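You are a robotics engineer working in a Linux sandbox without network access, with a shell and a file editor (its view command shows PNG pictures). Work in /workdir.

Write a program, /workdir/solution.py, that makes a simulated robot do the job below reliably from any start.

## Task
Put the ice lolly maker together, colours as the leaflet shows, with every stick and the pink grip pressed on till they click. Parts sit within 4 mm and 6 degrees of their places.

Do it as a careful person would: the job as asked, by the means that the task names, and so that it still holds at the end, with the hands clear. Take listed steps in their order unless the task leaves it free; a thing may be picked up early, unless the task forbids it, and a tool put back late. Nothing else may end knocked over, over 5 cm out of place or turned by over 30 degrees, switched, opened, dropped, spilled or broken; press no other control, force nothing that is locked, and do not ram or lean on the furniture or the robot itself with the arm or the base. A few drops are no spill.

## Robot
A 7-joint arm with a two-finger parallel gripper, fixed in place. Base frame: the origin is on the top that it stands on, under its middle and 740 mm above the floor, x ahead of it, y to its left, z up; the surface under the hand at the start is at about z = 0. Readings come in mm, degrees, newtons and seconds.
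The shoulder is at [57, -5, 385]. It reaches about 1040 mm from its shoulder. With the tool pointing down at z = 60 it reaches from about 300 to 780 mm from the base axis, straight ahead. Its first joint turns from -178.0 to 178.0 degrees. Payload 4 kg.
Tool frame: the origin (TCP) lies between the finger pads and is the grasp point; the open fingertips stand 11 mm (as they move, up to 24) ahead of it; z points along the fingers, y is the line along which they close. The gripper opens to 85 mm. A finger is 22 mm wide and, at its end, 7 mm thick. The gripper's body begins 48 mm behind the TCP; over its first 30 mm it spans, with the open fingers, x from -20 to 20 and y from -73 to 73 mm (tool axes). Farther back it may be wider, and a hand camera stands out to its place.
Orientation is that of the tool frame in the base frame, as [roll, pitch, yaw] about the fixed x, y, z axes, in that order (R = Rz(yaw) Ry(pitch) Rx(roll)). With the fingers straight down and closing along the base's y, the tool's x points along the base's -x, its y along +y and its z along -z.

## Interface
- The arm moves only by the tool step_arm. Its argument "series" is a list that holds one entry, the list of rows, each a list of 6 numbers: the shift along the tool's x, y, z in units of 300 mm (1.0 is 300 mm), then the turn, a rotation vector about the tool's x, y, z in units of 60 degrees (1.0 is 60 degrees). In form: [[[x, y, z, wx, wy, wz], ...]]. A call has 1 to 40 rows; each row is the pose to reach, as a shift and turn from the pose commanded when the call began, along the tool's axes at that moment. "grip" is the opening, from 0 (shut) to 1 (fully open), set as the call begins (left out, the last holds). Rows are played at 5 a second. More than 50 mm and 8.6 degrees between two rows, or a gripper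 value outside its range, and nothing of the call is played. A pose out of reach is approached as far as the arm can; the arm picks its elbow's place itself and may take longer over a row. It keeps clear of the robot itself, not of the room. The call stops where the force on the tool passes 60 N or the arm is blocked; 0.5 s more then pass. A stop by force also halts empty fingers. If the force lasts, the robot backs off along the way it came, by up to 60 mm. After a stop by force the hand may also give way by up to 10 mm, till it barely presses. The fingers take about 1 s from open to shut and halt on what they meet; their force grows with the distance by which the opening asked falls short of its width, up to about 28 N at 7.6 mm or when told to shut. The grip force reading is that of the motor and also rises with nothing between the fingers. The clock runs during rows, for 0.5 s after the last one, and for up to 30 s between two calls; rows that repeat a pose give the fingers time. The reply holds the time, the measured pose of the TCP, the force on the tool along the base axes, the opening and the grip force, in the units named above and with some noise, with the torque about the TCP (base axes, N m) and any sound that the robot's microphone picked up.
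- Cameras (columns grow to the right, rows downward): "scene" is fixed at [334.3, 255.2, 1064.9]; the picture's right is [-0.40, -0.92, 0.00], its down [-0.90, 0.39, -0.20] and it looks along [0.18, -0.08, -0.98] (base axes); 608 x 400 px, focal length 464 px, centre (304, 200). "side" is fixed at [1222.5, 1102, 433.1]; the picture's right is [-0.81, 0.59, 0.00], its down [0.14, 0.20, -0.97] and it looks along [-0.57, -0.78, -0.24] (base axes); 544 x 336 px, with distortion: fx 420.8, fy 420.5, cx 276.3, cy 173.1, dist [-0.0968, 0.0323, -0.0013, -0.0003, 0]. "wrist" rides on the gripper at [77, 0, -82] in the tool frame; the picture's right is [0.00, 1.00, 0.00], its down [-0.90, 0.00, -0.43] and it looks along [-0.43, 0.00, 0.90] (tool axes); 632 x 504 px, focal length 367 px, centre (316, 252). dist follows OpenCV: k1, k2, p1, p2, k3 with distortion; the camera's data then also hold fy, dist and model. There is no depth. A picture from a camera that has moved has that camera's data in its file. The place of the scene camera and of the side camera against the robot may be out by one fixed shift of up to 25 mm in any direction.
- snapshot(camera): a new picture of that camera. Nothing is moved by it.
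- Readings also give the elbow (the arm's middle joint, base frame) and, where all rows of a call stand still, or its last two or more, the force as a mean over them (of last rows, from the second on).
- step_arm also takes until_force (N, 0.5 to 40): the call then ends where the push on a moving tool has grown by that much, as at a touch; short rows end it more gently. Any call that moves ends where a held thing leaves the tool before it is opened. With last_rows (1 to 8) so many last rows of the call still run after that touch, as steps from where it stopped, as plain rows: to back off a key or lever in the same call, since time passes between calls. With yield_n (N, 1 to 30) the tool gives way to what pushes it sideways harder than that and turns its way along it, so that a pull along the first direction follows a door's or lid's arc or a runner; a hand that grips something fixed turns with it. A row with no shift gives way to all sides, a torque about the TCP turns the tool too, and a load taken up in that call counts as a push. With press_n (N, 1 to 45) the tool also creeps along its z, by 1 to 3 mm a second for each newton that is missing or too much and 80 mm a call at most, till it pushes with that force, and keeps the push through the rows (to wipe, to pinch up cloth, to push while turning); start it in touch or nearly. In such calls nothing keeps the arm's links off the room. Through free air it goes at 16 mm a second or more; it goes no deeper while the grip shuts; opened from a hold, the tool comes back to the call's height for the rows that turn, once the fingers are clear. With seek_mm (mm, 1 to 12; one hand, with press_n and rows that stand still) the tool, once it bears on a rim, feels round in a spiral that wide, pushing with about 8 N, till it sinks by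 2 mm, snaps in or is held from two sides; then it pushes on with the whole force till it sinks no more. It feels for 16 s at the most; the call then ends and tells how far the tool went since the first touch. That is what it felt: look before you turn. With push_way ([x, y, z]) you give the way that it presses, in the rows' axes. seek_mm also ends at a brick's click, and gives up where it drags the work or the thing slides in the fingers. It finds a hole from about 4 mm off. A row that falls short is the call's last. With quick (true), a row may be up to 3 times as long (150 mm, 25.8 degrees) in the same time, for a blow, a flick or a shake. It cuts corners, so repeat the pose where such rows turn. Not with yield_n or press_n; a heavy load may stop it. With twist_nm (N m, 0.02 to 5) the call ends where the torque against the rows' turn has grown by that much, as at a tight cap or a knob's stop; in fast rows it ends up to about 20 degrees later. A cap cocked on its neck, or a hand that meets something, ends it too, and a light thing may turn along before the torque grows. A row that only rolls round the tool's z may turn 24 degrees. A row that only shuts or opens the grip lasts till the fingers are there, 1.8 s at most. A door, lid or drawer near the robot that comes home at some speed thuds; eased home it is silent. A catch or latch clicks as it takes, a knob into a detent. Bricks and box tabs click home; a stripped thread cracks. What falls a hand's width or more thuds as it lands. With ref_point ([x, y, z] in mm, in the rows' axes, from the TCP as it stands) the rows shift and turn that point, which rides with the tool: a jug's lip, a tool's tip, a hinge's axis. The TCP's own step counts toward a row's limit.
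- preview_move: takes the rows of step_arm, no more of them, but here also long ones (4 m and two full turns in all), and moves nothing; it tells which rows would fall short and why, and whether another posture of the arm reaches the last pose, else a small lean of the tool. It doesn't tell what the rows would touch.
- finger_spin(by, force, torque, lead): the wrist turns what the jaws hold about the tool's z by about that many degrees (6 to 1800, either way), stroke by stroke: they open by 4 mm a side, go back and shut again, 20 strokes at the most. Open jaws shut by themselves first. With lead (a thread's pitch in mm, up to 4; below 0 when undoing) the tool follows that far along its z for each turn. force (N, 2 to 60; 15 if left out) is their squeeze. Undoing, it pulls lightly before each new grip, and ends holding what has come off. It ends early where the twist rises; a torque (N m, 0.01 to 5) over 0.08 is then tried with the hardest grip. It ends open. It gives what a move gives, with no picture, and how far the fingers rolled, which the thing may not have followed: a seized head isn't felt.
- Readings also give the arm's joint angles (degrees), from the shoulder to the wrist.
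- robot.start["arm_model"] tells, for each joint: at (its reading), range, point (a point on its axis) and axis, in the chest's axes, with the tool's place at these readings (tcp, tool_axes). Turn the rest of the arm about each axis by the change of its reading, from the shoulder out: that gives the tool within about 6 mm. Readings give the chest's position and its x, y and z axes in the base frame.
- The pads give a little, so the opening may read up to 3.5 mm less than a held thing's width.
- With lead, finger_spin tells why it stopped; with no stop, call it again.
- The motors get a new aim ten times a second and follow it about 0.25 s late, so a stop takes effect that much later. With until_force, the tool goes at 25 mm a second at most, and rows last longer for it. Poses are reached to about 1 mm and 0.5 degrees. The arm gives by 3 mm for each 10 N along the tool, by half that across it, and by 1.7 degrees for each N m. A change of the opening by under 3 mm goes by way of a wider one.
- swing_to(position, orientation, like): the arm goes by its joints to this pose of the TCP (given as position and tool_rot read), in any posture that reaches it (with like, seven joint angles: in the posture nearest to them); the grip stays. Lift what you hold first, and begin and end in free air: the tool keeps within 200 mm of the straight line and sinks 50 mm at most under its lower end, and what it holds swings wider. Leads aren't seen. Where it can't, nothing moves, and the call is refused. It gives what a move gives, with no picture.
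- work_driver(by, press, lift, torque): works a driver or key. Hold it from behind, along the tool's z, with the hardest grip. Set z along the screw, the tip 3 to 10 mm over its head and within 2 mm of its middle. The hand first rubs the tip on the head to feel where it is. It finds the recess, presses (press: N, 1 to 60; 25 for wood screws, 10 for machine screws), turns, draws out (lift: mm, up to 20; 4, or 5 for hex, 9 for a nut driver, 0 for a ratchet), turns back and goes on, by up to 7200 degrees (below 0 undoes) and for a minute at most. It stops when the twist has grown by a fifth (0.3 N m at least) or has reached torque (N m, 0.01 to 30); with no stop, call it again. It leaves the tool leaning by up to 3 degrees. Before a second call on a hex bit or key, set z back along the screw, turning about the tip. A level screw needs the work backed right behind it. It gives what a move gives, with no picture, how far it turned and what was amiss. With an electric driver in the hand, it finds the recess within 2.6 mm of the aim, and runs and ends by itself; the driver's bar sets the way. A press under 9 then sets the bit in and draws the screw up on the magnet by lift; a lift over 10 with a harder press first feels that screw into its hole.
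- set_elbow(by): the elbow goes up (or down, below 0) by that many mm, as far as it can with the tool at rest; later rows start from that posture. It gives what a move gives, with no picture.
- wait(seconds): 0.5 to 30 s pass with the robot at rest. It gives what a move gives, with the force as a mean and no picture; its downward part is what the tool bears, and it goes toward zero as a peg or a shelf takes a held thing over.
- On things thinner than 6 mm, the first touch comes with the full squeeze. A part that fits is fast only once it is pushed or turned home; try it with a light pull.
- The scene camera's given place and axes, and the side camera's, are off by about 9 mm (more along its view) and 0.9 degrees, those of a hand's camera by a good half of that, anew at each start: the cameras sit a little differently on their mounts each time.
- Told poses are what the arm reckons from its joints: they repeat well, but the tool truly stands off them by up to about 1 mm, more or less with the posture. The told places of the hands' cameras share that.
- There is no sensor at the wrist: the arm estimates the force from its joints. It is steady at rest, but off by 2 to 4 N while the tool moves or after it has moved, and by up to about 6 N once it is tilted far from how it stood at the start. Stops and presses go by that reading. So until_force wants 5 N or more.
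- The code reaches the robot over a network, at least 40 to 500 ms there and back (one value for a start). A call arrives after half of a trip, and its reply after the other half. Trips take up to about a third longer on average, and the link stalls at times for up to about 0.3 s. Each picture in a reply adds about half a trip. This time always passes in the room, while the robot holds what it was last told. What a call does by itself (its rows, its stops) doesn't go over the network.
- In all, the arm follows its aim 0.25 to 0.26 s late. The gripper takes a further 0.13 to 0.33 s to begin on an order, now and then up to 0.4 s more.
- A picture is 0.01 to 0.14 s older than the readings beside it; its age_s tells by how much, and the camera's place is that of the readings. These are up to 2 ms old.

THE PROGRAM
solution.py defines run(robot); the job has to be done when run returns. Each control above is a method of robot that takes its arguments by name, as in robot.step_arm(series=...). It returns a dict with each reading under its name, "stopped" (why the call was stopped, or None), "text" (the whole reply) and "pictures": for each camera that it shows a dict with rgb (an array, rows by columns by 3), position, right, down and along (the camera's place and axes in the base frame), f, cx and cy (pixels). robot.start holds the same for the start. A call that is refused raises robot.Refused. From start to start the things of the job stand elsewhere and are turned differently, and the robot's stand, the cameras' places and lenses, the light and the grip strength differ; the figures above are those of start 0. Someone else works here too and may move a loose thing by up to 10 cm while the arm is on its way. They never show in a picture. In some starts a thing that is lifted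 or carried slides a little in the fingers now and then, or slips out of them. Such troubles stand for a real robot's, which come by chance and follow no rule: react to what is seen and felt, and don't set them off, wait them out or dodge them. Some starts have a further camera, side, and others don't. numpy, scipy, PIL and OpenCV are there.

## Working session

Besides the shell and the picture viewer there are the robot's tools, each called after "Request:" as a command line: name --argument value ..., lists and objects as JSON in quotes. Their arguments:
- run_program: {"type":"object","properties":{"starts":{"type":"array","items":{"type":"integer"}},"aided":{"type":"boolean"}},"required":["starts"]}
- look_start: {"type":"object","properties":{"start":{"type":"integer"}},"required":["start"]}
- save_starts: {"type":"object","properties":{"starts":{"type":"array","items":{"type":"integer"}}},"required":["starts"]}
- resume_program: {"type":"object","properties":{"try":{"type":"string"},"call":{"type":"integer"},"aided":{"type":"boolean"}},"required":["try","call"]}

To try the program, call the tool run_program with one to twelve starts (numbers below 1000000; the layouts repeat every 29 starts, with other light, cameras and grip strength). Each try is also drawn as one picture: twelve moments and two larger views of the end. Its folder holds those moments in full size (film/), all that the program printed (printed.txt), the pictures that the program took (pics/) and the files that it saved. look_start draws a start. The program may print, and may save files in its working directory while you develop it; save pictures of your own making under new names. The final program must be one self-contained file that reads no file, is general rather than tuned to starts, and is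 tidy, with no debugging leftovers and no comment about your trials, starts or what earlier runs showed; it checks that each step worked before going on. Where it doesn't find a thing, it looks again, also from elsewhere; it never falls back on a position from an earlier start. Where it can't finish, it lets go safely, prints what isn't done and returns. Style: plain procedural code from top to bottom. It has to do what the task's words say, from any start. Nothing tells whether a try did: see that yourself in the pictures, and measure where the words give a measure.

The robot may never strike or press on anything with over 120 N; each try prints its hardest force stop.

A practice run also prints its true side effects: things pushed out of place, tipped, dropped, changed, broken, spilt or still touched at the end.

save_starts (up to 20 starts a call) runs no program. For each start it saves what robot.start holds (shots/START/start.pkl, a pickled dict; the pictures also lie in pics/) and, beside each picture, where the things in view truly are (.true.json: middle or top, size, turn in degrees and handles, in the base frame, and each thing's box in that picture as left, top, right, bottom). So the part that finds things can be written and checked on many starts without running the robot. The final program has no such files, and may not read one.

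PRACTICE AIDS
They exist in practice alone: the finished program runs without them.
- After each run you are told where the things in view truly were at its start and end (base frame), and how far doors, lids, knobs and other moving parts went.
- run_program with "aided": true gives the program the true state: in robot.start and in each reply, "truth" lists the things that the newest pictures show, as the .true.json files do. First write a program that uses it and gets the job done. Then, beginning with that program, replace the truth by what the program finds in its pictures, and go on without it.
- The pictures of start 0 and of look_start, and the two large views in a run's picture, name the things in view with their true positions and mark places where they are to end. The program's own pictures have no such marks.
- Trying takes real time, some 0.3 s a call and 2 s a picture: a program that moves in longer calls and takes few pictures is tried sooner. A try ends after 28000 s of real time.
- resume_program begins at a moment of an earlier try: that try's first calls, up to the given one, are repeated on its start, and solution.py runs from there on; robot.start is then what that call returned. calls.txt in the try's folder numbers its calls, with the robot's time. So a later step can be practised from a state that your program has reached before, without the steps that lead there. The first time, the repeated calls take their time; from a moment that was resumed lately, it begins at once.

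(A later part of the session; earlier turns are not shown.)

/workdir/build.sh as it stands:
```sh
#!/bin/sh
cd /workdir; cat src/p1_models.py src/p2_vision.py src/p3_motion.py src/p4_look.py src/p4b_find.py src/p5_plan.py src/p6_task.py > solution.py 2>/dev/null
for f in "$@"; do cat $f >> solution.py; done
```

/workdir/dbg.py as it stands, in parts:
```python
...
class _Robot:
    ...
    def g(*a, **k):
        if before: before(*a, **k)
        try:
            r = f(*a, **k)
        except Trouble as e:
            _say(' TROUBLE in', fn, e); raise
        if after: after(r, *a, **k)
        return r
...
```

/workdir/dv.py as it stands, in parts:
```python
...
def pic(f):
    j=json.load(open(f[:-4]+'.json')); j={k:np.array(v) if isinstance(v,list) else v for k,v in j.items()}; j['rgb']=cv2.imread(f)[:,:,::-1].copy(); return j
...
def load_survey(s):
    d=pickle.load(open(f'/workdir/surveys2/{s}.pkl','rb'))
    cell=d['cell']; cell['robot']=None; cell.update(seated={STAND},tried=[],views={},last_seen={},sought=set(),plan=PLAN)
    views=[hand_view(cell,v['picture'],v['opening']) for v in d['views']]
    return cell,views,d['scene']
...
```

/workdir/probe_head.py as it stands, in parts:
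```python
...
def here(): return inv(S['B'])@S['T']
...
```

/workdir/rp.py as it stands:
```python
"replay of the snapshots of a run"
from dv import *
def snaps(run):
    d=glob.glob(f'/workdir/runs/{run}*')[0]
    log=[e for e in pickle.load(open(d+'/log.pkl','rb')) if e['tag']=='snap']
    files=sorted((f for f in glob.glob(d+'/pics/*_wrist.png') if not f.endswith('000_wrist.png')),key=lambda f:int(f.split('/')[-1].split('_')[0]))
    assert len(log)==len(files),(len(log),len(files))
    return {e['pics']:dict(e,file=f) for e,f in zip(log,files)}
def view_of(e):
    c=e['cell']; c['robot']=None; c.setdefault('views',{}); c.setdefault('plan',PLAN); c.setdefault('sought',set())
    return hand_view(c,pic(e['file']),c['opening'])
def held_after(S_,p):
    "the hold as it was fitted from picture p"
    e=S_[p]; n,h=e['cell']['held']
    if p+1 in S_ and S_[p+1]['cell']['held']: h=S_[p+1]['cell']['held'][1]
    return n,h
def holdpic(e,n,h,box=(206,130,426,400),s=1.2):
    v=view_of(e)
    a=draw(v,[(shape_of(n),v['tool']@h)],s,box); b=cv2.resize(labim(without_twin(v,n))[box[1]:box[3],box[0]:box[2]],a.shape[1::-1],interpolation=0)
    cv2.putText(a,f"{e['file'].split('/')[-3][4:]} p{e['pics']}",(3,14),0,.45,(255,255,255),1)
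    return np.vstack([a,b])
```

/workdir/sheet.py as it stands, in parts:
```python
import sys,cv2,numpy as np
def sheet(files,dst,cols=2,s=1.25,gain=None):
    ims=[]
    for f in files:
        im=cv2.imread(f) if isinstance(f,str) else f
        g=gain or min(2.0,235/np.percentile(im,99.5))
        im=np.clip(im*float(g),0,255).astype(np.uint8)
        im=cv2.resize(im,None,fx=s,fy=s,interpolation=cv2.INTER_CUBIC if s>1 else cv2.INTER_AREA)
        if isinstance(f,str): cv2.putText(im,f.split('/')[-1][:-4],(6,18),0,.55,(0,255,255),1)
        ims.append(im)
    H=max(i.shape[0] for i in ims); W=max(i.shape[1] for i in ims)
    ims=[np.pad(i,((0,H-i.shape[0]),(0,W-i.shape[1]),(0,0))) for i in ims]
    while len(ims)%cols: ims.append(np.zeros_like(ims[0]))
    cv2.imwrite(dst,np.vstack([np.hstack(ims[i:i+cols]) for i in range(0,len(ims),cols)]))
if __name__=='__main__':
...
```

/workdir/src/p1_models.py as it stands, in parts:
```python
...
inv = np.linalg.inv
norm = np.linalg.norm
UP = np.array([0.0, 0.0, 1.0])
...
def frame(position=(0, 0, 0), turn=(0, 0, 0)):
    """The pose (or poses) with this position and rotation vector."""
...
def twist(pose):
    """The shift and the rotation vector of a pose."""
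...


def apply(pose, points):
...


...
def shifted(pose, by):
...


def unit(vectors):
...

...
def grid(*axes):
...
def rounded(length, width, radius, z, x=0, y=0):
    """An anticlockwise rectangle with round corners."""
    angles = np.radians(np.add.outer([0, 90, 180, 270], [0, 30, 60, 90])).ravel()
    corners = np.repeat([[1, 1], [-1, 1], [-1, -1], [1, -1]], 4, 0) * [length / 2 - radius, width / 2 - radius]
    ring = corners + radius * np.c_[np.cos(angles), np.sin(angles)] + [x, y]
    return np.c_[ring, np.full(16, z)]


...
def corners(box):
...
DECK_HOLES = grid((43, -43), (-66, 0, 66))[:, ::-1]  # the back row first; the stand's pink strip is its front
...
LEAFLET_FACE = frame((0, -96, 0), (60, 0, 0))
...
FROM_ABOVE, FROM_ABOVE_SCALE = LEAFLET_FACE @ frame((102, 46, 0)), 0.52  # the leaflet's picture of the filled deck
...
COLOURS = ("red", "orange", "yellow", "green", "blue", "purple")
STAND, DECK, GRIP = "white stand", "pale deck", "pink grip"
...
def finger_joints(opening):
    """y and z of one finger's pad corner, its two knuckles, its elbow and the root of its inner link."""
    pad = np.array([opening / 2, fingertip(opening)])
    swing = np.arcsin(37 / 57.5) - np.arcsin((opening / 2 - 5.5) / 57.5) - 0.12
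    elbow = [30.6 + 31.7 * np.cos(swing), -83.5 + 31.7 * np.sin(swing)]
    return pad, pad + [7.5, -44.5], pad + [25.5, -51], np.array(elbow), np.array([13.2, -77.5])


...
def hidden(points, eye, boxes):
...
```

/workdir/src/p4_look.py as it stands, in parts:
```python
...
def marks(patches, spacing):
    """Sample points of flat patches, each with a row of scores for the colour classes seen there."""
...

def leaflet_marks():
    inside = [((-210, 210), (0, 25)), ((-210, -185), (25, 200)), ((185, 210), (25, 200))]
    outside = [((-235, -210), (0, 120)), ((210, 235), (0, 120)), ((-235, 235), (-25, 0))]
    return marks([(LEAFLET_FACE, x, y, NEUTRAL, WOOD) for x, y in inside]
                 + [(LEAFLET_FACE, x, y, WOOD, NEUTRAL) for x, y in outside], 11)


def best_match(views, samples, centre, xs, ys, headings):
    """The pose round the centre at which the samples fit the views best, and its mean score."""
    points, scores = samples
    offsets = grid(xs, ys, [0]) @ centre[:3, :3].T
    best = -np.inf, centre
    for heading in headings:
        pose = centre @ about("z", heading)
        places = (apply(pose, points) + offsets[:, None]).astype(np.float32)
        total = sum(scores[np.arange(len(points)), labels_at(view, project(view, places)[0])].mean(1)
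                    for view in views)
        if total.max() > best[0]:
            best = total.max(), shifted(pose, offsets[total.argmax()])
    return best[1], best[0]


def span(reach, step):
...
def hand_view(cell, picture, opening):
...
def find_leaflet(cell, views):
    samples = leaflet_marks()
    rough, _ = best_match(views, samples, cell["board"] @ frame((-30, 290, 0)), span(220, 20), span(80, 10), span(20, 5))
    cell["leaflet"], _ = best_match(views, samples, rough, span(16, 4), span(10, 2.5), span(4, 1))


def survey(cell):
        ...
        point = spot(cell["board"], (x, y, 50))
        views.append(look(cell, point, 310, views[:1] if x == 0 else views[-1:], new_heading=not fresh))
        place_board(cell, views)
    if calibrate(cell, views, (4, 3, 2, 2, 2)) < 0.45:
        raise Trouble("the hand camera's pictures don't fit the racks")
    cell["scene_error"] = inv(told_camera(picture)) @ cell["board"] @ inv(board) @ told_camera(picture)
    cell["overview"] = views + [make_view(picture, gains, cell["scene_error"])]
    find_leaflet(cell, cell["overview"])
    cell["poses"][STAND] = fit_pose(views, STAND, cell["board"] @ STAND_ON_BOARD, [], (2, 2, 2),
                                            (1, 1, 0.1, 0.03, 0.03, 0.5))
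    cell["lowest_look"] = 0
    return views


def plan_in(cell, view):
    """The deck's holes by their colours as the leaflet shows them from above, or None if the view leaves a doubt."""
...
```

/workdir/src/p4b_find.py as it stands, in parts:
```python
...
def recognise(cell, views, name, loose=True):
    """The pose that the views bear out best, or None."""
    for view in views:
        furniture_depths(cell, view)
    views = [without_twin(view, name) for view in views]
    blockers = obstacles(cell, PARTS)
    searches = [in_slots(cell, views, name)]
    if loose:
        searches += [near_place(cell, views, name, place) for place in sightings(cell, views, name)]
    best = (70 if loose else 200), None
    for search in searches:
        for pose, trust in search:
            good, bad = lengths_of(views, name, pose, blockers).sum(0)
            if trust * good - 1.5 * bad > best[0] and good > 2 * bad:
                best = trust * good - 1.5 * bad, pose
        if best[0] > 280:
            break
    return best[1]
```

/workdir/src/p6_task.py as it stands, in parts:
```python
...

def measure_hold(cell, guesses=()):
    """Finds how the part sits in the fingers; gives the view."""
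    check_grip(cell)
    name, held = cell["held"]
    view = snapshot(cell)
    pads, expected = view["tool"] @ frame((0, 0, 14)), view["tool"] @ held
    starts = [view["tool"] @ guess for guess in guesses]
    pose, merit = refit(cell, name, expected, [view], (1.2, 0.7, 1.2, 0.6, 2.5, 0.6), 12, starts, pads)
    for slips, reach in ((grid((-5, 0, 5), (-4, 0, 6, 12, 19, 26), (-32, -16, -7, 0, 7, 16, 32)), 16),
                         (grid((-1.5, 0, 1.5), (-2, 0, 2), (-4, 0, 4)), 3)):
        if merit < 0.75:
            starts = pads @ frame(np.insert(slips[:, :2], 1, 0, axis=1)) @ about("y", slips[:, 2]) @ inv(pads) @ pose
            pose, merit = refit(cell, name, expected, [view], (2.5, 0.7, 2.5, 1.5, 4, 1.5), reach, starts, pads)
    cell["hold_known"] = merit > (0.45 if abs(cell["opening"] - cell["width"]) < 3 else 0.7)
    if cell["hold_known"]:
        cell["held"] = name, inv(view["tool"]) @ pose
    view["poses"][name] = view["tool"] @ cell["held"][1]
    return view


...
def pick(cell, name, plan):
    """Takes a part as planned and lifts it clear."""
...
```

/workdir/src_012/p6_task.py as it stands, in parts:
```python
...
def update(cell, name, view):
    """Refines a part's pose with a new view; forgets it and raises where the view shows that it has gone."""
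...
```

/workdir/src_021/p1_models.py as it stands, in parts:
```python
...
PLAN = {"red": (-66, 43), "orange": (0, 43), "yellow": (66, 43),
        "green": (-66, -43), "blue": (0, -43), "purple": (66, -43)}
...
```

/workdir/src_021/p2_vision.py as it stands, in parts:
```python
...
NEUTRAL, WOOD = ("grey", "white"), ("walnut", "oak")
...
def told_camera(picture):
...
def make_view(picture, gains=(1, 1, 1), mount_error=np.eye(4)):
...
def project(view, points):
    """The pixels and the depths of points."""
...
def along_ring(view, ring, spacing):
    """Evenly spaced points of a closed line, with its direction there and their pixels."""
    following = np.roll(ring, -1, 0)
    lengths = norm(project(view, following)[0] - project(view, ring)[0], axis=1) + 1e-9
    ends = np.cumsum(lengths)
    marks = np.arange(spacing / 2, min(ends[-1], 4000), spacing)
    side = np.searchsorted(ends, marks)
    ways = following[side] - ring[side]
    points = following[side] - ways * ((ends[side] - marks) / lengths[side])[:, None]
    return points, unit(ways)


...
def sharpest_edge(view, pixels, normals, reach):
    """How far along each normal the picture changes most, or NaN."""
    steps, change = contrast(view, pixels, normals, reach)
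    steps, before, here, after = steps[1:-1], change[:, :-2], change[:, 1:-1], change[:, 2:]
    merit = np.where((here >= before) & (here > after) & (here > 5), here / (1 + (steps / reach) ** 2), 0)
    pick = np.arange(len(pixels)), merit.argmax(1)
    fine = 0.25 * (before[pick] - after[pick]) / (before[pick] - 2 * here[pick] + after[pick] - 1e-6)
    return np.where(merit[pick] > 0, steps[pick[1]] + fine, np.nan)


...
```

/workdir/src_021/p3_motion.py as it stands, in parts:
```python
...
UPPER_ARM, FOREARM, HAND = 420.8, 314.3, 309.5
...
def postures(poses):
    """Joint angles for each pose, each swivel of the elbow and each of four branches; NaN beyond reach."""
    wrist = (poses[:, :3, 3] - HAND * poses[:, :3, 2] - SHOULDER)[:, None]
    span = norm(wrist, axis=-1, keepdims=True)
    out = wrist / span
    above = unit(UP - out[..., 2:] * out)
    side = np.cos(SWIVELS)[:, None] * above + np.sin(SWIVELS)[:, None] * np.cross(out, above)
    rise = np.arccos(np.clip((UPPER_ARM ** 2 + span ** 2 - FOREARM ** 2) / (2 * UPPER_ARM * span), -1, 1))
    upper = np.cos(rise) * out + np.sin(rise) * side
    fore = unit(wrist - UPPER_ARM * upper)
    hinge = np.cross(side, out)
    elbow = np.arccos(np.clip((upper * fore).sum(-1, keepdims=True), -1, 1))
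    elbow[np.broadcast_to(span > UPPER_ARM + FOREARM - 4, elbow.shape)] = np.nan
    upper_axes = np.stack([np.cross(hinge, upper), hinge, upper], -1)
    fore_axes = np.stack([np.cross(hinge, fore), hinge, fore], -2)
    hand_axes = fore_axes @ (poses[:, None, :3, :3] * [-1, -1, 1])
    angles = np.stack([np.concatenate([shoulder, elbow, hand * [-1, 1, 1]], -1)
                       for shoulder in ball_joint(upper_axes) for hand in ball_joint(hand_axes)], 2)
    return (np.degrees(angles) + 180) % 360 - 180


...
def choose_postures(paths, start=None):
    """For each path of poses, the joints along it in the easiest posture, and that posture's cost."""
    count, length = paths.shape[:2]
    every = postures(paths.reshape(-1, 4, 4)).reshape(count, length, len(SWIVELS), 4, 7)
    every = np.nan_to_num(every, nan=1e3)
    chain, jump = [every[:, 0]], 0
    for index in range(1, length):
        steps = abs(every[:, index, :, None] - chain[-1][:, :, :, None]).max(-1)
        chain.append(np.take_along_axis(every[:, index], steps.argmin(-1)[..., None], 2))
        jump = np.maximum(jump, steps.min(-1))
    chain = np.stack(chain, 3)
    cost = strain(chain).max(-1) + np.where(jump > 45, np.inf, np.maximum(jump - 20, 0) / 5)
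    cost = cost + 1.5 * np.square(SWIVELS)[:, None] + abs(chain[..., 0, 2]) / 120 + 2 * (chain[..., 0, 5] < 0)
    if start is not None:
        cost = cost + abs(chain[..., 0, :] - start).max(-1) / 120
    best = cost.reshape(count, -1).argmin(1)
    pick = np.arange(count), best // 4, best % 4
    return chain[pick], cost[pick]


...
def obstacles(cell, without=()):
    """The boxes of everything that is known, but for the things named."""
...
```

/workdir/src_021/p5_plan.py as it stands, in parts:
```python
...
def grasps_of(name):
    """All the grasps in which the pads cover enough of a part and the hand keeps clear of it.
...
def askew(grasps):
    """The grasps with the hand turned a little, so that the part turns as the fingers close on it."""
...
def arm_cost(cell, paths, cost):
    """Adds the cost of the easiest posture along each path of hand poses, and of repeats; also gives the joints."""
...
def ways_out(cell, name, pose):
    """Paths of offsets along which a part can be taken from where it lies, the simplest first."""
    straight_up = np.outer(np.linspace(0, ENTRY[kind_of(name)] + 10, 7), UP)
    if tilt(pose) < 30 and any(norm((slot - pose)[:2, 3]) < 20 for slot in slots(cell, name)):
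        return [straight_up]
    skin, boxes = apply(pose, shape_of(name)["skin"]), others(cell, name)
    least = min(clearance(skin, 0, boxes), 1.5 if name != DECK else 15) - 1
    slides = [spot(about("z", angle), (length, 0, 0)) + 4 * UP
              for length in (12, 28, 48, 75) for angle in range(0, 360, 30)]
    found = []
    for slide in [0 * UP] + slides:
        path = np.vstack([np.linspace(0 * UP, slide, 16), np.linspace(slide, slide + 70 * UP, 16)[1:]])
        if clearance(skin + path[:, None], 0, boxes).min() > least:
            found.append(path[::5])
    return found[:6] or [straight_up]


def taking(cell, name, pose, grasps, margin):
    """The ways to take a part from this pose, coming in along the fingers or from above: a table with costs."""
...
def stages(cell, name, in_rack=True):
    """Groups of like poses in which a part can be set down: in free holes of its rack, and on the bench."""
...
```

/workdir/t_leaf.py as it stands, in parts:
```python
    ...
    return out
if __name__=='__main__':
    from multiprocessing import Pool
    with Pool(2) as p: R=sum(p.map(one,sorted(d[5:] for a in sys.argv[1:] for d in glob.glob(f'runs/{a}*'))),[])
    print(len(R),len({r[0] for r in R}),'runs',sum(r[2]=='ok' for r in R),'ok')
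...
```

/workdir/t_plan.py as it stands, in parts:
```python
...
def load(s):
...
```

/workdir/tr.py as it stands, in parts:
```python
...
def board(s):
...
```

```bash
cd /workdir && export OMP_NUM_THREADS=1 OPENBLAS_NUM_THREADS=1 && cat dv.py && python3 -c "
import json
for t in json.load(open('shots/4/pics/000_scene.true.json')):
    print(t) if 'leaf' in str(t).lower() or 'board' in str(t).lower() else None
" ; cat > a_tmp.py <<'E'
from rp import *
S_=snaps('020_start62')
ks=sorted(S_)[:6]
c=S_[sorted(S_)[8]]['cell']
print(twist(inv(c['board'])@c['leaflet']))
ims=[]
for k in ks:
    v=view_of(S_[k]); im=v['picture']['rgb'].copy()
    P=apply(c['leaflet']@LEAFLET_FACE,np.array([[-210,0,0],[210,0,0],[210,297,0],[-210,297,0]]))
    P=np.vstack([np.linspace(a,b,30) for a,b in zip(P,np.roll(P,-1,0))])
    px,d=project(v,P)
    for (x,y),dd in zip(px,d):
        if dd>30 and abs(x)<2000 and abs(y)<2000: cv2.circle(im,(int(x),int(y)),2,(255,0,255),-1)
    ims.append(cv2.resize(im,None,fx=.7,fy=.7))
sc=pic('runs/020_start62/pics/000_scene.png'); v=make_view(sc,c['scene_gains'],c['scene_error']); im=sc['rgb'].copy()
px,d=project(v,P)
for (x,y) in px: cv2.circle(im,(int(x),int(y)),1,(255,0,255),-1)
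out=np.vstack([np.hstack(ims[:3]),np.hstack(ims[3:])])
pad=np.zeros((im.shape[0],out.shape[1],3),np.uint8); pad[:,:im.shape[1]]=im
cv2.imwrite('v/leaf62.png',np.vstack([out,pad])[...,::-1])
E
python3 a_tmp.py
```

```text
"offline helpers for the solution"
import sys,json,glob,importlib,pickle; sys.path.insert(0,'/workdir')
from solution import *
import solution as S
from sheet import sheet
STEPS=PARTS; PLAN=dict(zip(COLOURS,DECK_HOLES))
def seat_of(n): return carrier_of(n),frame((*PLAN.get(colour_of(n),(0,0)),SEAT_HEIGHT[kind_of(n)]))
np.set_printoptions(suppress=True,precision=2,linewidth=200)
def pic(f):
    j=json.load(open(f[:-4]+'.json')); j={k:np.array(v) if isinstance(v,list) else v for k,v in j.items()}; j['rgb']=cv2.imread(f)[:,:,::-1].copy(); return j
PAL=np.array([(0,0,0),(0,0,255),(0,140,255),(0,255,255),(0,200,0),(255,60,0),(200,0,140),(200,130,255),(255,230,130),(120,120,120),(255,255,255),(20,45,80),(90,150,170),(60,60,0),(128,0,128)],np.uint8)
def labim(v): return PAL[v['labels']]
def bgr(v,g=1.5): return np.ascontiguousarray(np.clip(v['rgb'][:,:,::-1]*g,0,255).astype(np.uint8))
def draw(v,items,s=1.25,box=None,g=1.5,blockers=()):
    im=bgr(v,g); x0,y0,x1,y1=box or (0,0,im.shape[1],im.shape[0])
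    im=cv2.resize(im[y0:y1,x0:x1],None,fx=s,fy=s,interpolation=cv2.INTER_CUBIC)
    for sh,T in items:
        P,px,n,cr=outline(v,sh,T,list(blockers),3,True)
        for q in px: cv2.circle(im,(int((q[0]+.5-x0)*s*16-8),int((q[1]+.5-y0)*s*16-8)),10,(255,255,0),-1,cv2.LINE_AA,4)
    return im
a=np.radians(25.5); MOUNT=frame((77,0.3,-81.6)); MOUNT[:3,:3]=np.array([[0,1,0],[-np.cos(a),0,-np.sin(a)],[-np.sin(a),0,np.cos(a)]]).T

class FakeRobot:
    class Refused(Exception): pass
def load_survey(s):
    d=pickle.load(open(f'/workdir/surveys2/{s}.pkl','rb'))
    cell=d['cell']; cell['robot']=None; cell.update(seated={STAND},tried=[],views={},last_seen={},sought=set(),plan=PLAN)
    views=[hand_view(cell,v['picture'],v['opening']) for v in d['views']]
    return cell,views,d['scene']
def show_part(views,name,pose,f='v/a.png',half=70,s=2,centre=None):
    ims=[]
    for v in views:
        c=centre if centre is not None else spot(pose,shape_of(name)['core'])
        px,d=project(v,np.array([c])); x,y=px[0].round().astype(int)
        if not(0<x<632 and 0<y<504): continue
        x0=int(np.clip(x-half,0,632-2*half)); y0=int(np.clip(y-half,0,504-2*half)); box=(x0,y0,x0+2*half,y0+2*half)
        a=draw(v,[(shape_of(name),pose)],s,box); b=cv2.resize(labim(v)[y0:y0+2*half,x0:x0+2*half],None,fx=s,fy=s,interpolation=0)
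        ims.append(np.vstack([a,b]))
    im=np.hstack(ims)
    if f: cv2.imwrite(f,im)
    return im
def vcat(ims,f='v/a.png'):
    w=max(i.shape[1] for i in ims); cv2.imwrite(f,np.vstack([np.pad(i,((0,4),(0,w-i.shape[1]),(0,0))) for i in ims]))
[-81.95 291.05   0.    -0.     0.    -4.  ]
```

View /workdir/v/leaf62.png

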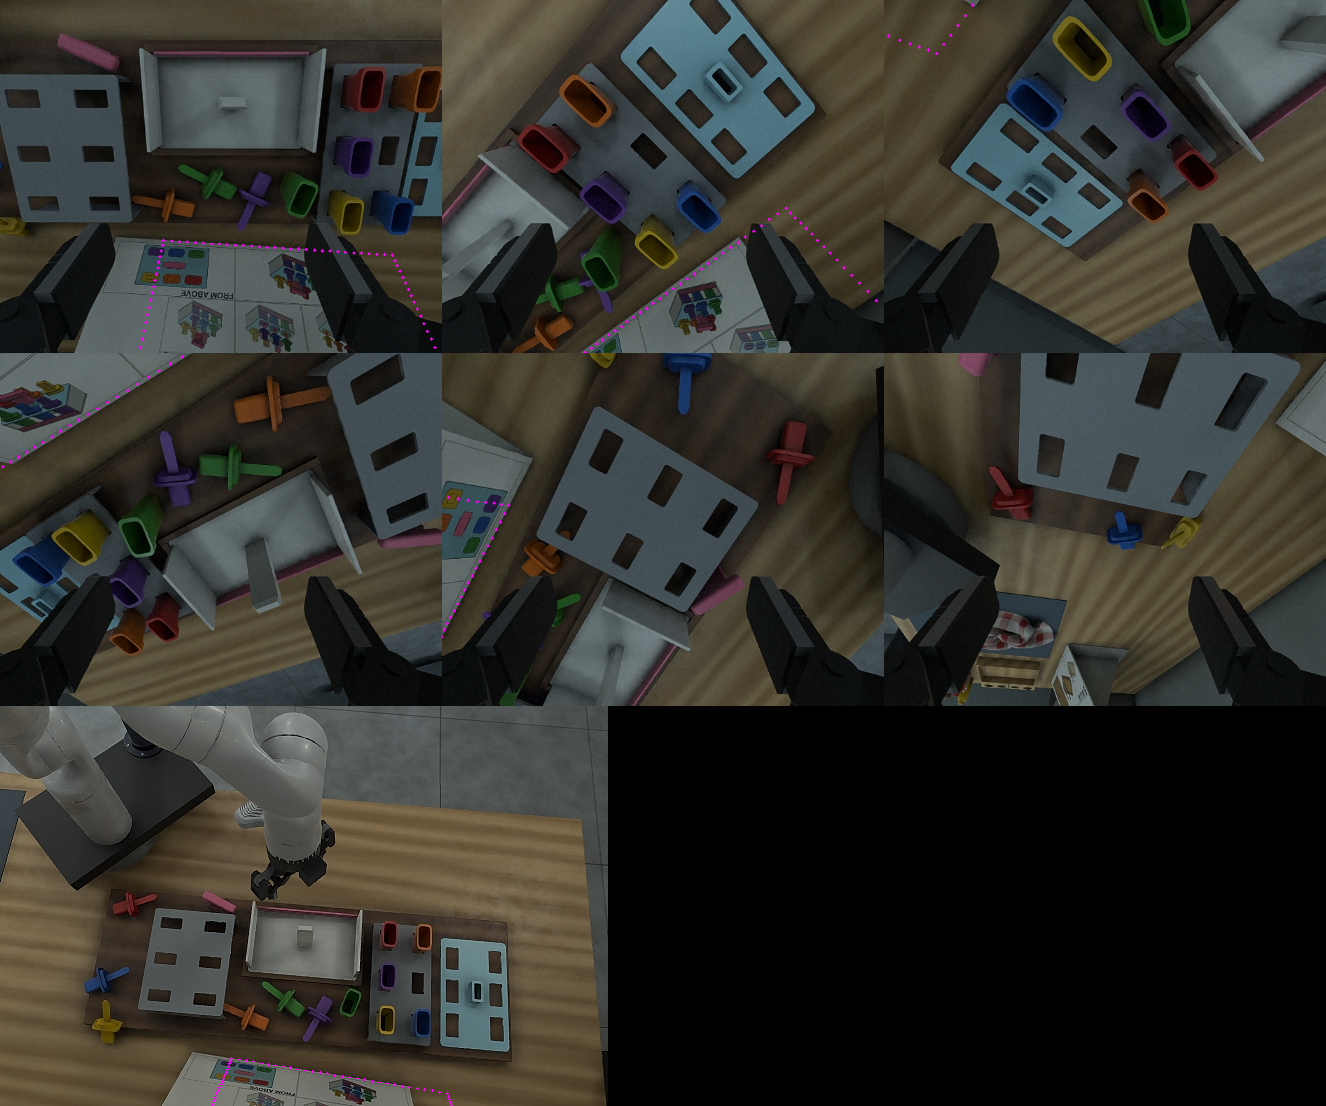

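```bash
cd /workdir && export OMP_NUM_THREADS=1 OPENBLAS_NUM_THREADS=1 && python3 - <<'E'
p='src/p4_look.py'; s=open(p).read()
old=s[s.index("def leaflet_marks"):s.index("def best_match")]
new='''def leaflet_marks():
    inside = [((-210, 210), (0, 25)), ((-210, -185), (25, 200)), ((185, 210), (25, 200))]
    outside = [((-235, -210), (0, 120)), ((210, 235), (0, 120)), ((-235, 235), (-25, 0))]
    drawing = FROM_ABOVE, (-54, 54), (-33, 33), COLOURS + ("pale", "pink"), NEUTRAL + WOOD
    return marks([(LEAFLET_FACE, x, y, NEUTRAL, WOOD) for x, y in inside]
                 + [(LEAFLET_FACE, x, y, WOOD, NEUTRAL) for x, y in outside] + 2 * [drawing], 11)


'''
open(p,'w').write(s.replace(old,new))
E
./build.sh
cat > t_leaf2.py <<'E'
"t_leaf2.py RUNS: refit the leaflet from the survey views and compare with where the drawing matches"
from rp import *
def match(c,v):
    spots = [(np.eye(4), (x - 10, x + 10), (y - 4.5, y + 4.5), COLOURS, NEUTRAL + ("pale",)) for x, y in FROM_ABOVE_SCALE * DECK_HOLES]
    middle = [(np.eye(4), x, (-11, 11), ["pale"], COLOURS + NEUTRAL) for x in ((-52, -24), (24, 52))]
    middle.append((np.eye(4), (-17, 17), (-3, 3), ["pink"], COLOURS + NEUTRAL))
    T,sc=best_match([v], marks(spots + middle, 3), c["leaflet"] @ FROM_ABOVE, span(120, 3), span(45, 3), span(4, 4))
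    return twist(inv(c['leaflet']@FROM_ABOVE)@T)[[0,1,5]].round(),round(sc,2)
def one(d):
    try: S_=snaps(d)
    except Exception: return None
    ks=sorted(S_)
    if len(ks)<9: return None
    c=dict(S_[ks[8]]['cell']); old=c['leaflet']
    if 'scene_error' not in c: return None
    c.setdefault('plan',PLAN)
    views=[hand_view(c,pic(S_[k]['file']),85) for k in ks[:6]]
    sc=make_view(pic(f'runs/{d}/pics/000_scene.png'),c['scene_gains'],c['scene_error'])
    find_leaflet(c,[sc]); first=c['leaflet']
    find_leaflet(c,views+[sc])
    out=[]
    for p,e in S_.items():
        pic_=c['leaflet']@FROM_ABOVE; j=json.load(open(e['file'][:-4]+'.json')); cam=told_camera(j)
        P=apply(pic_,grid((-56,56),(-35,35),[10])); v=dict(camera=cam,focal=j['f'],centre=np.array([316,252])); px,dp=project(v,P)
        sight=unit(cam[:3,3]-pic_[:3,3])@pic_[:3,2]; dist=norm(cam[:3,3]-pic_[:3,3])
        if not((px>5).all() and (px<[627,500]).all() and dp.min()>50 and sight>0.55 and dist<420): continue
        if px[:,1].max()>330 and abs(px[:,0]-316).min()<230 or e['cell']['held'] or hidden(P,cam[:3,3],obstacles(c)).any(): continue
        v=hand_view(c,pic(e['file']),e['cell']['opening']); r=plan_in(c,v)
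        out.append(('ok' if r and list(r)==list(COLOURS) and all((r[k]==PLAN[k]).all() for k in r) else 'WRONG' if r else 'none',*match(c,v)))
        if len(out)>1: break
    return d,twist(inv(c['leaflet'])@old)[[0,1,5]].round().tolist(),twist(inv(c['leaflet'])@first)[[0,1,5]].round().tolist(),[(a,b.tolist(),s) for a,b,s in out]
if __name__=='__main__':
    from multiprocessing import Pool
    with Pool(2) as p: R=p.map(one,sorted(d[5:] for a in sys.argv[1:] for d in glob.glob(f'runs/{a}*')))
    for r in R:
        if r: print(*r)
E
time python3 t_leaf2.py 013 014 019 020 021 2>&1 | sed 's/np.float64//g'
```

```text
013_start31 [-4.0, -5.0, 1.0] [-9.0, -9.0, 1.0] [('ok', [-3.0, -3.0, -0.0], (1.0))]
013_start37 [4.0, -1.0, -1.0] [1.0, -5.0, -2.0] [('ok', [0.0, 3.0, -4.0], (1.0)), ('none', [-99.0, 45.0, 4.0], (0.21))]
013_start38 [0.0, 0.0, -1.0] [-4.0, -3.0, -0.0] []
013_start39 [-0.0, 2.0, 1.0] [-0.0, 0.0, -1.0] [('ok', [3.0, 6.0, -0.0], (1.0)), ('ok', [3.0, 6.0, -4.0], (1.0))]
013_start41 [4.0, 0.0, -0.0] [0.0, -2.0, -0.0] []
013_start43 [0.0, -0.0, 0.0] [-4.0, 0.0, 0.0] [('ok', [9.0, -3.0, 0.0], (1.0)), ('ok', [3.0, 0.0, -4.0], (1.0))]
013_start44 [0.0, 2.0, 1.0] [-0.0, 2.0, -0.0] []
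013_start46 [0.0, 0.0, -0.0] [-8.0, -3.0, -0.0] [('ok', [3.0, 0.0, 0.0], (1.0)), ('ok', [0.0, 0.0, 0.0], (1.0))]
013_start48 [0.0, -0.0, 0.0] [8.0, 7.0, -5.0] [('ok', [-3.0, 0.0, -0.0], (1.0)), ('ok', [-3.0, -3.0, -0.0], (1.0))]
013_start49 [0.0, -2.0, -1.0] [-1.0, -6.0, -1.0] [('ok', [0.0, -3.0, -0.0], (1.0)), ('ok', [-6.0, -0.0, -0.0], (1.0))]
013_start52 [0.0, -0.0, -0.0] [0.0, -2.0, -0.0] [('ok', [3.0, -3.0, 0.0], (1.0)), ('ok', [3.0, -3.0, 0.0], (1.0))]
013_start53 [4.0, 0.0, 1.0] [-0.0, 2.0, -0.0] []
014_start32 [-0.0, 5.0, -1.0] [-4.0, 2.0, -3.0] []
014_start33 [-0.0, 0.0, -0.0] [-0.0, -2.0, -0.0] [('ok', [3.0, -0.0, 0.0], (0.95))]
014_start35 [0.0, 2.0, -0.0] [0.0, 0.0, -1.0] [('ok', [-3.0, 0.0, -0.0], (1.0))]
014_start36 [-0.0, 0.0, 0.0] [-8.0, -5.0, 0.0] [('ok', [-0.0, 0.0, -0.0], (1.0))]
014_start40 [-0.0, 0.0, -0.0] [4.0, -4.0, -1.0] []
014_start42 [0.0, 0.0, -0.0] [0.0, -2.0, -0.0] []
014_start45 [-0.0, -0.0, 0.0] [-0.0, -0.0, 0.0] []
014_start47 [4.0, 0.0, 0.0] [0.0, -5.0, -1.0] [('ok', [0.0, 0.0, 0.0], (1.0))]
014_start50 [0.0, 0.0, -0.0] [-4.0, -5.0, 1.0] [('ok', [0.0, 0.0, -0.0], (1.0))]
014_start51 [-4.0, 0.0, -0.0] [-4.0, -5.0, -1.0] []
014_start54 [4.0, -3.0, 2.0] [0.0, -8.0, 0.0] [('ok', [-0.0, 3.0, 0.0], (1.0))]
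014_start55 [0.0, -1.0, 0.0] [-4.0, -2.0, 1.0] [('ok', [6.0, -3.0, 0.0], (1.0))]
019_start61 [-0.0, 0.0, -0.0] [-4.0, -3.0, -1.0] []
019_start62 [0.0, -0.0, -0.0] [-4.0, -3.0, 1.0] [('ok', [0.0, 0.0, -0.0], (1.0)), ('ok', [3.0, -3.0, -0.0], (1.0))]
019_start64 [-4.0, 3.0, -0.0] [-0.0, 10.0, -2.0] []
019_start69 [0.0, -0.0, -0.0] [0.0, -0.0, -0.0] []
019_start71 [0.0, 0.0, 1.0] [-0.0, -1.0, -1.0] [('ok', [-0.0, 0.0, 0.0], (1.0))]
019_start74 [0.0, 0.0, -0.0] [0.0, 0.0, -1.0] [('ok', [-3.0, -3.0, 0.0], (1.0))]
019_start76 [0.0, 3.0, -2.0] [-4.0, -5.0, -2.0] []
019_start79 [0.0, -0.0, 0.0] [-8.0, -3.0, 0.0] []
019_start80 [-0.0, 5.0, -2.0] [-5.0, -4.0, -1.0] []
019_start83 [-0.0, -1.0, 1.0] [5.0, -70.0, -17.0] [('ok', [-3.0, 0.0, -0.0], (1.0)), ('ok', [-0.0, 0.0, -0.0], (1.0))]
020_start62 [-76.0, 1.0, 0.0] [-4.0, -3.0, 1.0] [('ok', [0.0, -0.0, -0.0], (1.0)), ('ok', [-3.0, -3.0, -0.0], (1.0))]
020_start64 [-4.0, -0.0, 0.0] [-0.0, 8.0, -2.0] [('ok', [3.0, -3.0, 0.0], (1.0))]
020_start69 [0.0, 0.0, -0.0] [0.0, 0.0, -0.0] [('ok', [3.0, 0.0, 0.0], (1.0)), ('ok', [3.0, 0.0, 0.0], (1.0))]
020_start71 [-0.0, 0.0, 1.0] [-0.0, -1.0, -1.0] [('ok', [0.0, 0.0, 0.0], (1.0)), ('ok', [0.0, 0.0, 0.0], (1.0))]
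020_start74 [-0.0, 0.0, 0.0] [-0.0, 0.0, -1.0] []
020_start80 [-4.0, 0.0, 2.0] [-9.0, -7.0, 2.0] []
021_start36 [-4.0, 0.0, 0.0] [-12.0, -5.0, 0.0] []
021_start41 [-0.0, 0.0, -0.0] [-4.0, -2.0, -0.0] []
021_start61 [0.0, 0.0, -1.0] [-8.0, -3.0, -1.0] [('ok', [3.0, -0.0, -4.0], (1.0))]
021_start76 [0.0, 0.0, -0.0] [-4.0, -3.0, -1.0] [('ok', [3.0, 3.0, -0.0], (1.0))]
021_start79 [0.0, -0.0, -0.0] [-8.0, -3.0, -0.0] []
021_start83 [0.0, 0.0, 2.0] [7.0, -70.0, -16.0] [('ok', [-0.0, 3.0, -0.0], (1.0)), ('ok', [3.0, 3.0, -0.0], (1.0))]
real	0m28.730s
user	0m50.995s
sys	0m2.818s
```

```bash
cd /workdir && export OMP_NUM_THREADS=1 OPENBLAS_NUM_THREADS=1 && awk 'length>120 {print FILENAME":"FNR": "$0}' src/*.py; cat > unused.py <<'E'
"unused.py: names defined but never used in solution.py, unused args/locals"
import ast,collections
t=ast.parse(open('solution.py').read())
loads=collections.Counter(n.id for n in ast.walk(t) if isinstance(n,ast.Name) and isinstance(n.ctx,ast.Load))
import builtins
top=set()
for n in t.body:
    if isinstance(n,(ast.FunctionDef,ast.ClassDef)): top.add(n.name)
    elif isinstance(n,(ast.Import,ast.ImportFrom)): top|={a.asname or a.name for a in n.names}
    else: top|={m.id for m in ast.walk(n) if isinstance(m,ast.Name) and isinstance(m.ctx,ast.Store)}
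print('unused top',[n for n in top if not loads[n]])
for f in t.body:
    if isinstance(f,ast.FunctionDef):
        st={m.id for m in ast.walk(f) if isinstance(m,ast.Name) and isinstance(m.ctx,ast.Store)}|{a.arg for m in ast.walk(f) if isinstance(m,ast.arguments) for a in m.args+m.kwonlyargs+[x for x in (m.vararg,m.kwarg) if x]}|{m.name for m in ast.walk(f) if isinstance(m,(ast.FunctionDef,ast.ExceptHandler)) and m is not f and m.name}
        ld={m.id for m in ast.walk(f) if isinstance(m,ast.Name) and isinstance(m.ctx,ast.Load)}
        if st-ld-{'_'}: print(f.name,'unused',st-ld-{'_'})
        und=ld-st-top-set(dir(builtins))
        if und: print(f.name,'UNDEFINED',und)
        if st&top: print(f.name,'shadows',st&top)
E
python3 unused.py
```

```text
src/p4_look.py:196:     rough, _ = best_match(views, samples, cell["board"] @ frame((-30, 290, 0)), span(220, 20), span(80, 10), span(20, 5))
src/p5_plan.py:20:     "grip": [(21, (0, 0, 0), 22, (17, 19), [(0, 3), (0, 11)], 128, 0), (48, (0, 0, 0), 18.2, (30, 4), [(0, 0)], 128, 0.5),
src/p5_plan.py:233:         rest[2, 3] -= apply(rest, np.vstack(shape["solids"] + shape["rims"]) * [1, 1, bool(shape["solids"])])[:, 2].min()
src/p5_plan.py:275:     return any(len(taking(cell, name, pose, grasps, 0.5)["cost"]) for grasps in (grasps_of(name), askew(grasps_of(name))))
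src/p6_task.py:358:     cost, joints = arm_cost(cell, shifted(np.repeat(hands[:, None], 2, 1), ways), np.where(room > 2, -room / 20, np.inf))
unused top ['run']
rounded shadows {'corners'}
colour_of shadows {'name'}
kind_of shadows {'name'}
shape_of shadows {'name'}
carrier_of shadows {'name'}
skin_radius shadows {'name'}
finger_joints shadows {'swing'}
label_colours shadows {'name'}
paint shadows {'solid'}
cover_fingers shadows {'solid'}
along_ring shadows {'marks'}
outline shadows {'solid', 'number'}
sharpest_edge shadows {'pick'}
fit_pose shadows {'name'}
agreement shadows {'name'}
sharpness shadows {'name'}
without_twin shadows {'name', 'solid'}
postures shadows {'span'}
choose_postures shadows {'pick'}
obstacles shadows {'name'}
hand_and_load shadows {'name'}
swing_room shadows {'a'}
detours shadows {'a'}
find_route shadows {'a'}
marks shadows {'name'}
rack_marks shadows {'name'}
calibrate shadows {'name'}
attitudes shadows {'name'}
rack_slots shadows {'name'}
place_of shadows {'name'}
slots shadows {'name'}
evidence shadows {'name'}
sightings shadows {'name'}
guesses shadows {'name'}
lengths_of shadows {'name'}
in_slots shadows {'name'}
near_place shadows {'name'}
recognise shadows {'name', 'search'}
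grasps_of shadows {'name'}
others shadows {'name'}
path_cost shadows {'name'}
ways_out shadows {'name', 'slide'}
taking shadows {'name'}
putting shadows {'name'}
fit_for_seat shadows {'name'}
free_places shadows {'name'}
stages shadows {'name'}
good_stages shadows {'name'}
staging shadows {'name'}
plan_staging shadows {'name'}
can_take shadows {'name'}
plan_clearing shadows {'name'}
shifts shadows {'name'}
plan_push shadows {'name'}
seen_well shadows {'name'}
refit shadows {'name'}
adopt shadows {'name'}
take_stock shadows {'name'}
forget shadows {'name'}
examine shadows {'name'}
places_to_search shadows {'name'}
search shadows {'name'}
follow shadows {'name'}
off_place shadows {'name'}
settle shadows {'name'}
showing shadows {'name'}
inspect shadows {'name'}
relocate shadows {'name'}
check_grip shadows {'name'}
measure_hold shadows {'guesses', 'name'}
reach_for shadows {'name'}
push shadows {'name'}
pick shadows {'name'}
bring_above shadows {'name'}
let_go shadows {'name'}
insert shadows {'name'}
press_home shadows {'name'}
stage_options shadows {'name'}
deliver shadows {'name'}
plan_pick shadows {'name'}
next_action shadows {'name'}
install shadows {'name'}
assemble shadows {'name'}
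run shadows {'name'}
```

```bash
cd /workdir && export OMP_NUM_THREADS=1 OPENBLAS_NUM_THREADS=1 && python3 - <<'E'
def sub(p,a,b):
    s=open(p).read(); assert s.count(a)==1,(p,a,s.count(a)); open(p,'w').write(s.replace(a,b))
sub('src/p4_look.py','''    samples = leaflet_marks()
    rough, _ = best_match(views, samples, cell["board"] @ frame((-30, 290, 0)), span(220, 20), span(80, 10), span(20, 5))
''','''    """Matches the leaflet's edges and its drawing behind the board."""
    samples, behind = leaflet_marks(), cell["board"] @ frame((-30, 290, 0))
    rough, _ = best_match(views, samples, behind, span(220, 20), span(80, 10), span(20, 5))
''')
sub('src/p4_look.py','''[], (2, 2, 2),
                                            (1, 1, 0.1, 0.03, 0.03, 0.5))''','''[], (2, 2, 2),
                                    (1, 1, 0.1, 0.03, 0.03, 0.5))''')
sub('src/p5_plan.py','''    "grip": [(21, (0, 0, 0), 22, (17, 19), [(0, 3), (0, 11)], 128, 0), (48, (0, 0, 0), 18.2, (30, 4), [(0, 0)], 128, 0.5),
             (48, (0, 0, 90), 72, (4, 4), [(0, 0)], 128, 0.9), (19, (0, 0, 90), 40, (8, 17), [(0, -5)], 128, 2)],''',
'''    "grip": [(21, (0, 0, 0), 22, (17, 19), [(0, 3), (0, 11)], 128, 0),
             (48, (0, 0, 0), 18.2, (30, 4), [(0, 0)], 128, 0.5),
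             (48, (0, 0, 90), 72, (4, 4), [(0, 0)], 128, 0.9),
             (19, (0, 0, 90), 40, (8, 17), [(0, -5)], 128, 2)],''')
sub('src/p5_plan.py','''        rest[2, 3] -= apply(rest, np.vstack(shape["solids"] + shape["rims"]) * [1, 1, bool(shape["solids"])])[:, 2].min()
''','''        rest[2, 3] -= apply(rest, np.vstack(shape["solids"] or [corners(shape["boxes"][0])]))[:, 2].min()
''')
sub('src/p5_plan.py','''    return any(len(taking(cell, name, pose, grasps, 0.5)["cost"]) for grasps in (grasps_of(name), askew(grasps_of(name))))
''','''    plain = grasps_of(name)
    return any(len(taking(cell, name, pose, grasps, 0.5)["cost"]) for grasps in (plain, askew(plain)))
''')
sub('src/p6_task.py','''    cost, joints = arm_cost(cell, shifted(np.repeat(hands[:, None], 2, 1), ways), np.where(room > 2, -room / 20, np.inf))
''','''    paths = shifted(np.repeat(hands[:, None], 2, 1), ways)
    cost, joints = arm_cost(cell, paths, np.where(room > 2, -room / 20, np.inf))
''')
# names that hid functions
sub('src/p1_models.py','''    corners = np.repeat([[1, 1], [-1, 1], [-1, -1], [1, -1]], 4, 0) * [length / 2 - radius, width / 2 - radius]
    ring = corners +''','''    centres = np.repeat([[1, 1], [-1, 1], [-1, -1], [1, -1]], 4, 0) * [length / 2 - radius, width / 2 - radius]
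    ring = centres +''')
sub('src/p1_models.py','''    swing = np.arcsin(37 / 57.5) - np.arcsin((opening / 2 - 5.5) / 57.5) - 0.12
    elbow = [30.6 + 31.7 * np.cos(swing), -83.5 + 31.7 * np.sin(swing)]''','''    angle = np.arcsin(37 / 57.5) - np.arcsin((opening / 2 - 5.5) / 57.5) - 0.12
    elbow = [30.6 + 31.7 * np.cos(angle), -83.5 + 31.7 * np.sin(angle)]''')
sub('src/p2_vision.py','''    marks = np.arange(spacing / 2, min(ends[-1], 4000), spacing)
    side = np.searchsorted(ends, marks)''','''    stations = np.arange(spacing / 2, min(ends[-1], 4000), spacing)
    side = np.searchsorted(ends, stations)''')
sub('src/p2_vision.py','''(ends[side] - marks)''','''(ends[side] - stations)''')
sub('src/p2_vision.py','''    pick = np.arange(len(pixels)), merit.argmax(1)
    fine = 0.25 * (before[pick] - after[pick]) / (before[pick] - 2 * here[pick] + after[pick] - 1e-6)
    return np.where(merit[pick] > 0, steps[pick[1]] + fine, np.nan)''','''    peak = np.arange(len(pixels)), merit.argmax(1)
    fine = 0.25 * (before[peak] - after[peak]) / (before[peak] - 2 * here[peak] + after[peak] - 1e-6)
    return np.where(merit[peak] > 0, steps[peak[1]] + fine, np.nan)''')
sub('src/p3_motion.py','''    span = norm(wrist, axis=-1, keepdims=True)
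    out = wrist / span''','''    reach = norm(wrist, axis=-1, keepdims=True)
    out = wrist / reach''')
sub('src/p3_motion.py','''(UPPER_ARM ** 2 + span ** 2 - FOREARM ** 2) / (2 * UPPER_ARM * span)''','''(UPPER_ARM ** 2 + reach ** 2 - FOREARM ** 2) / (2 * UPPER_ARM * reach)''')
sub('src/p3_motion.py','''broadcast_to(span > ''','''broadcast_to(reach > ''')
sub('src/p3_motion.py','''    pick = np.arange(count), best // 4, best % 4
    return chain[pick], cost[pick]''','''    easiest = np.arange(count), best // 4, best % 4
    return chain[easiest], cost[easiest]''')
sub('src/p4b_find.py','''    for search in searches:
        for pose, trust in search:''','''    for candidates in searches:
        for pose, trust in candidates:''')
sub('src/p5_plan.py','''    for slide in [0 * UP] + slides:
        path = np.vstack([np.linspace(0 * UP, slide, 16), np.linspace(slide, slide + 70 * UP, 16)[1:]])''','''    for aside in [0 * UP] + slides:
        path = np.vstack([np.linspace(0 * UP, aside, 16), np.linspace(aside, aside + 70 * UP, 16)[1:]])''')
sub('src/p6_task.py','''def measure_hold(cell, guesses=()):''','''def measure_hold(cell, other_holds=()):''')
sub('src/p6_task.py','''[view["tool"] @ guess for guess in guesses]''','''[view["tool"] @ hold for hold in other_holds]''')
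E
./build.sh && python3 unused.py | grep -v "{'name'}" ; awk 'length>120 {print FILENAME":"FNR}' src/*.py; python3 -c "
from dv import *
c,v,s=load_survey(0); c['overview']=v; c['poses'].update(pickle.load(open('surveys2/0_poses.pkl','rb')))
for n in (DECK,GRIP,'red stick','red mould'): print(n,[g[0][2,3].round(1) for g in stages(c,n)])
"; ./build.sh dbg.py
```

```text
unused top ['run']
paint shadows {'solid'}
cover_fingers shadows {'solid'}
outline shadows {'solid', 'number'}
without_twin shadows {'name', 'solid'}
swing_room shadows {'a'}
detours shadows {'a'}
find_route shadows {'a'}
pale deck [np.float64(0.6)]
pink grip [np.float64(0.6), np.float64(11.6)]
red stick [np.float64(80.6), np.float64(80.6), np.float64(15.4), np.float64(26.3)]
red mould [np.float64(20.6), np.float64(20.5), np.float64(0.6), np.float64(10.4), np.float64(18.5)]
```

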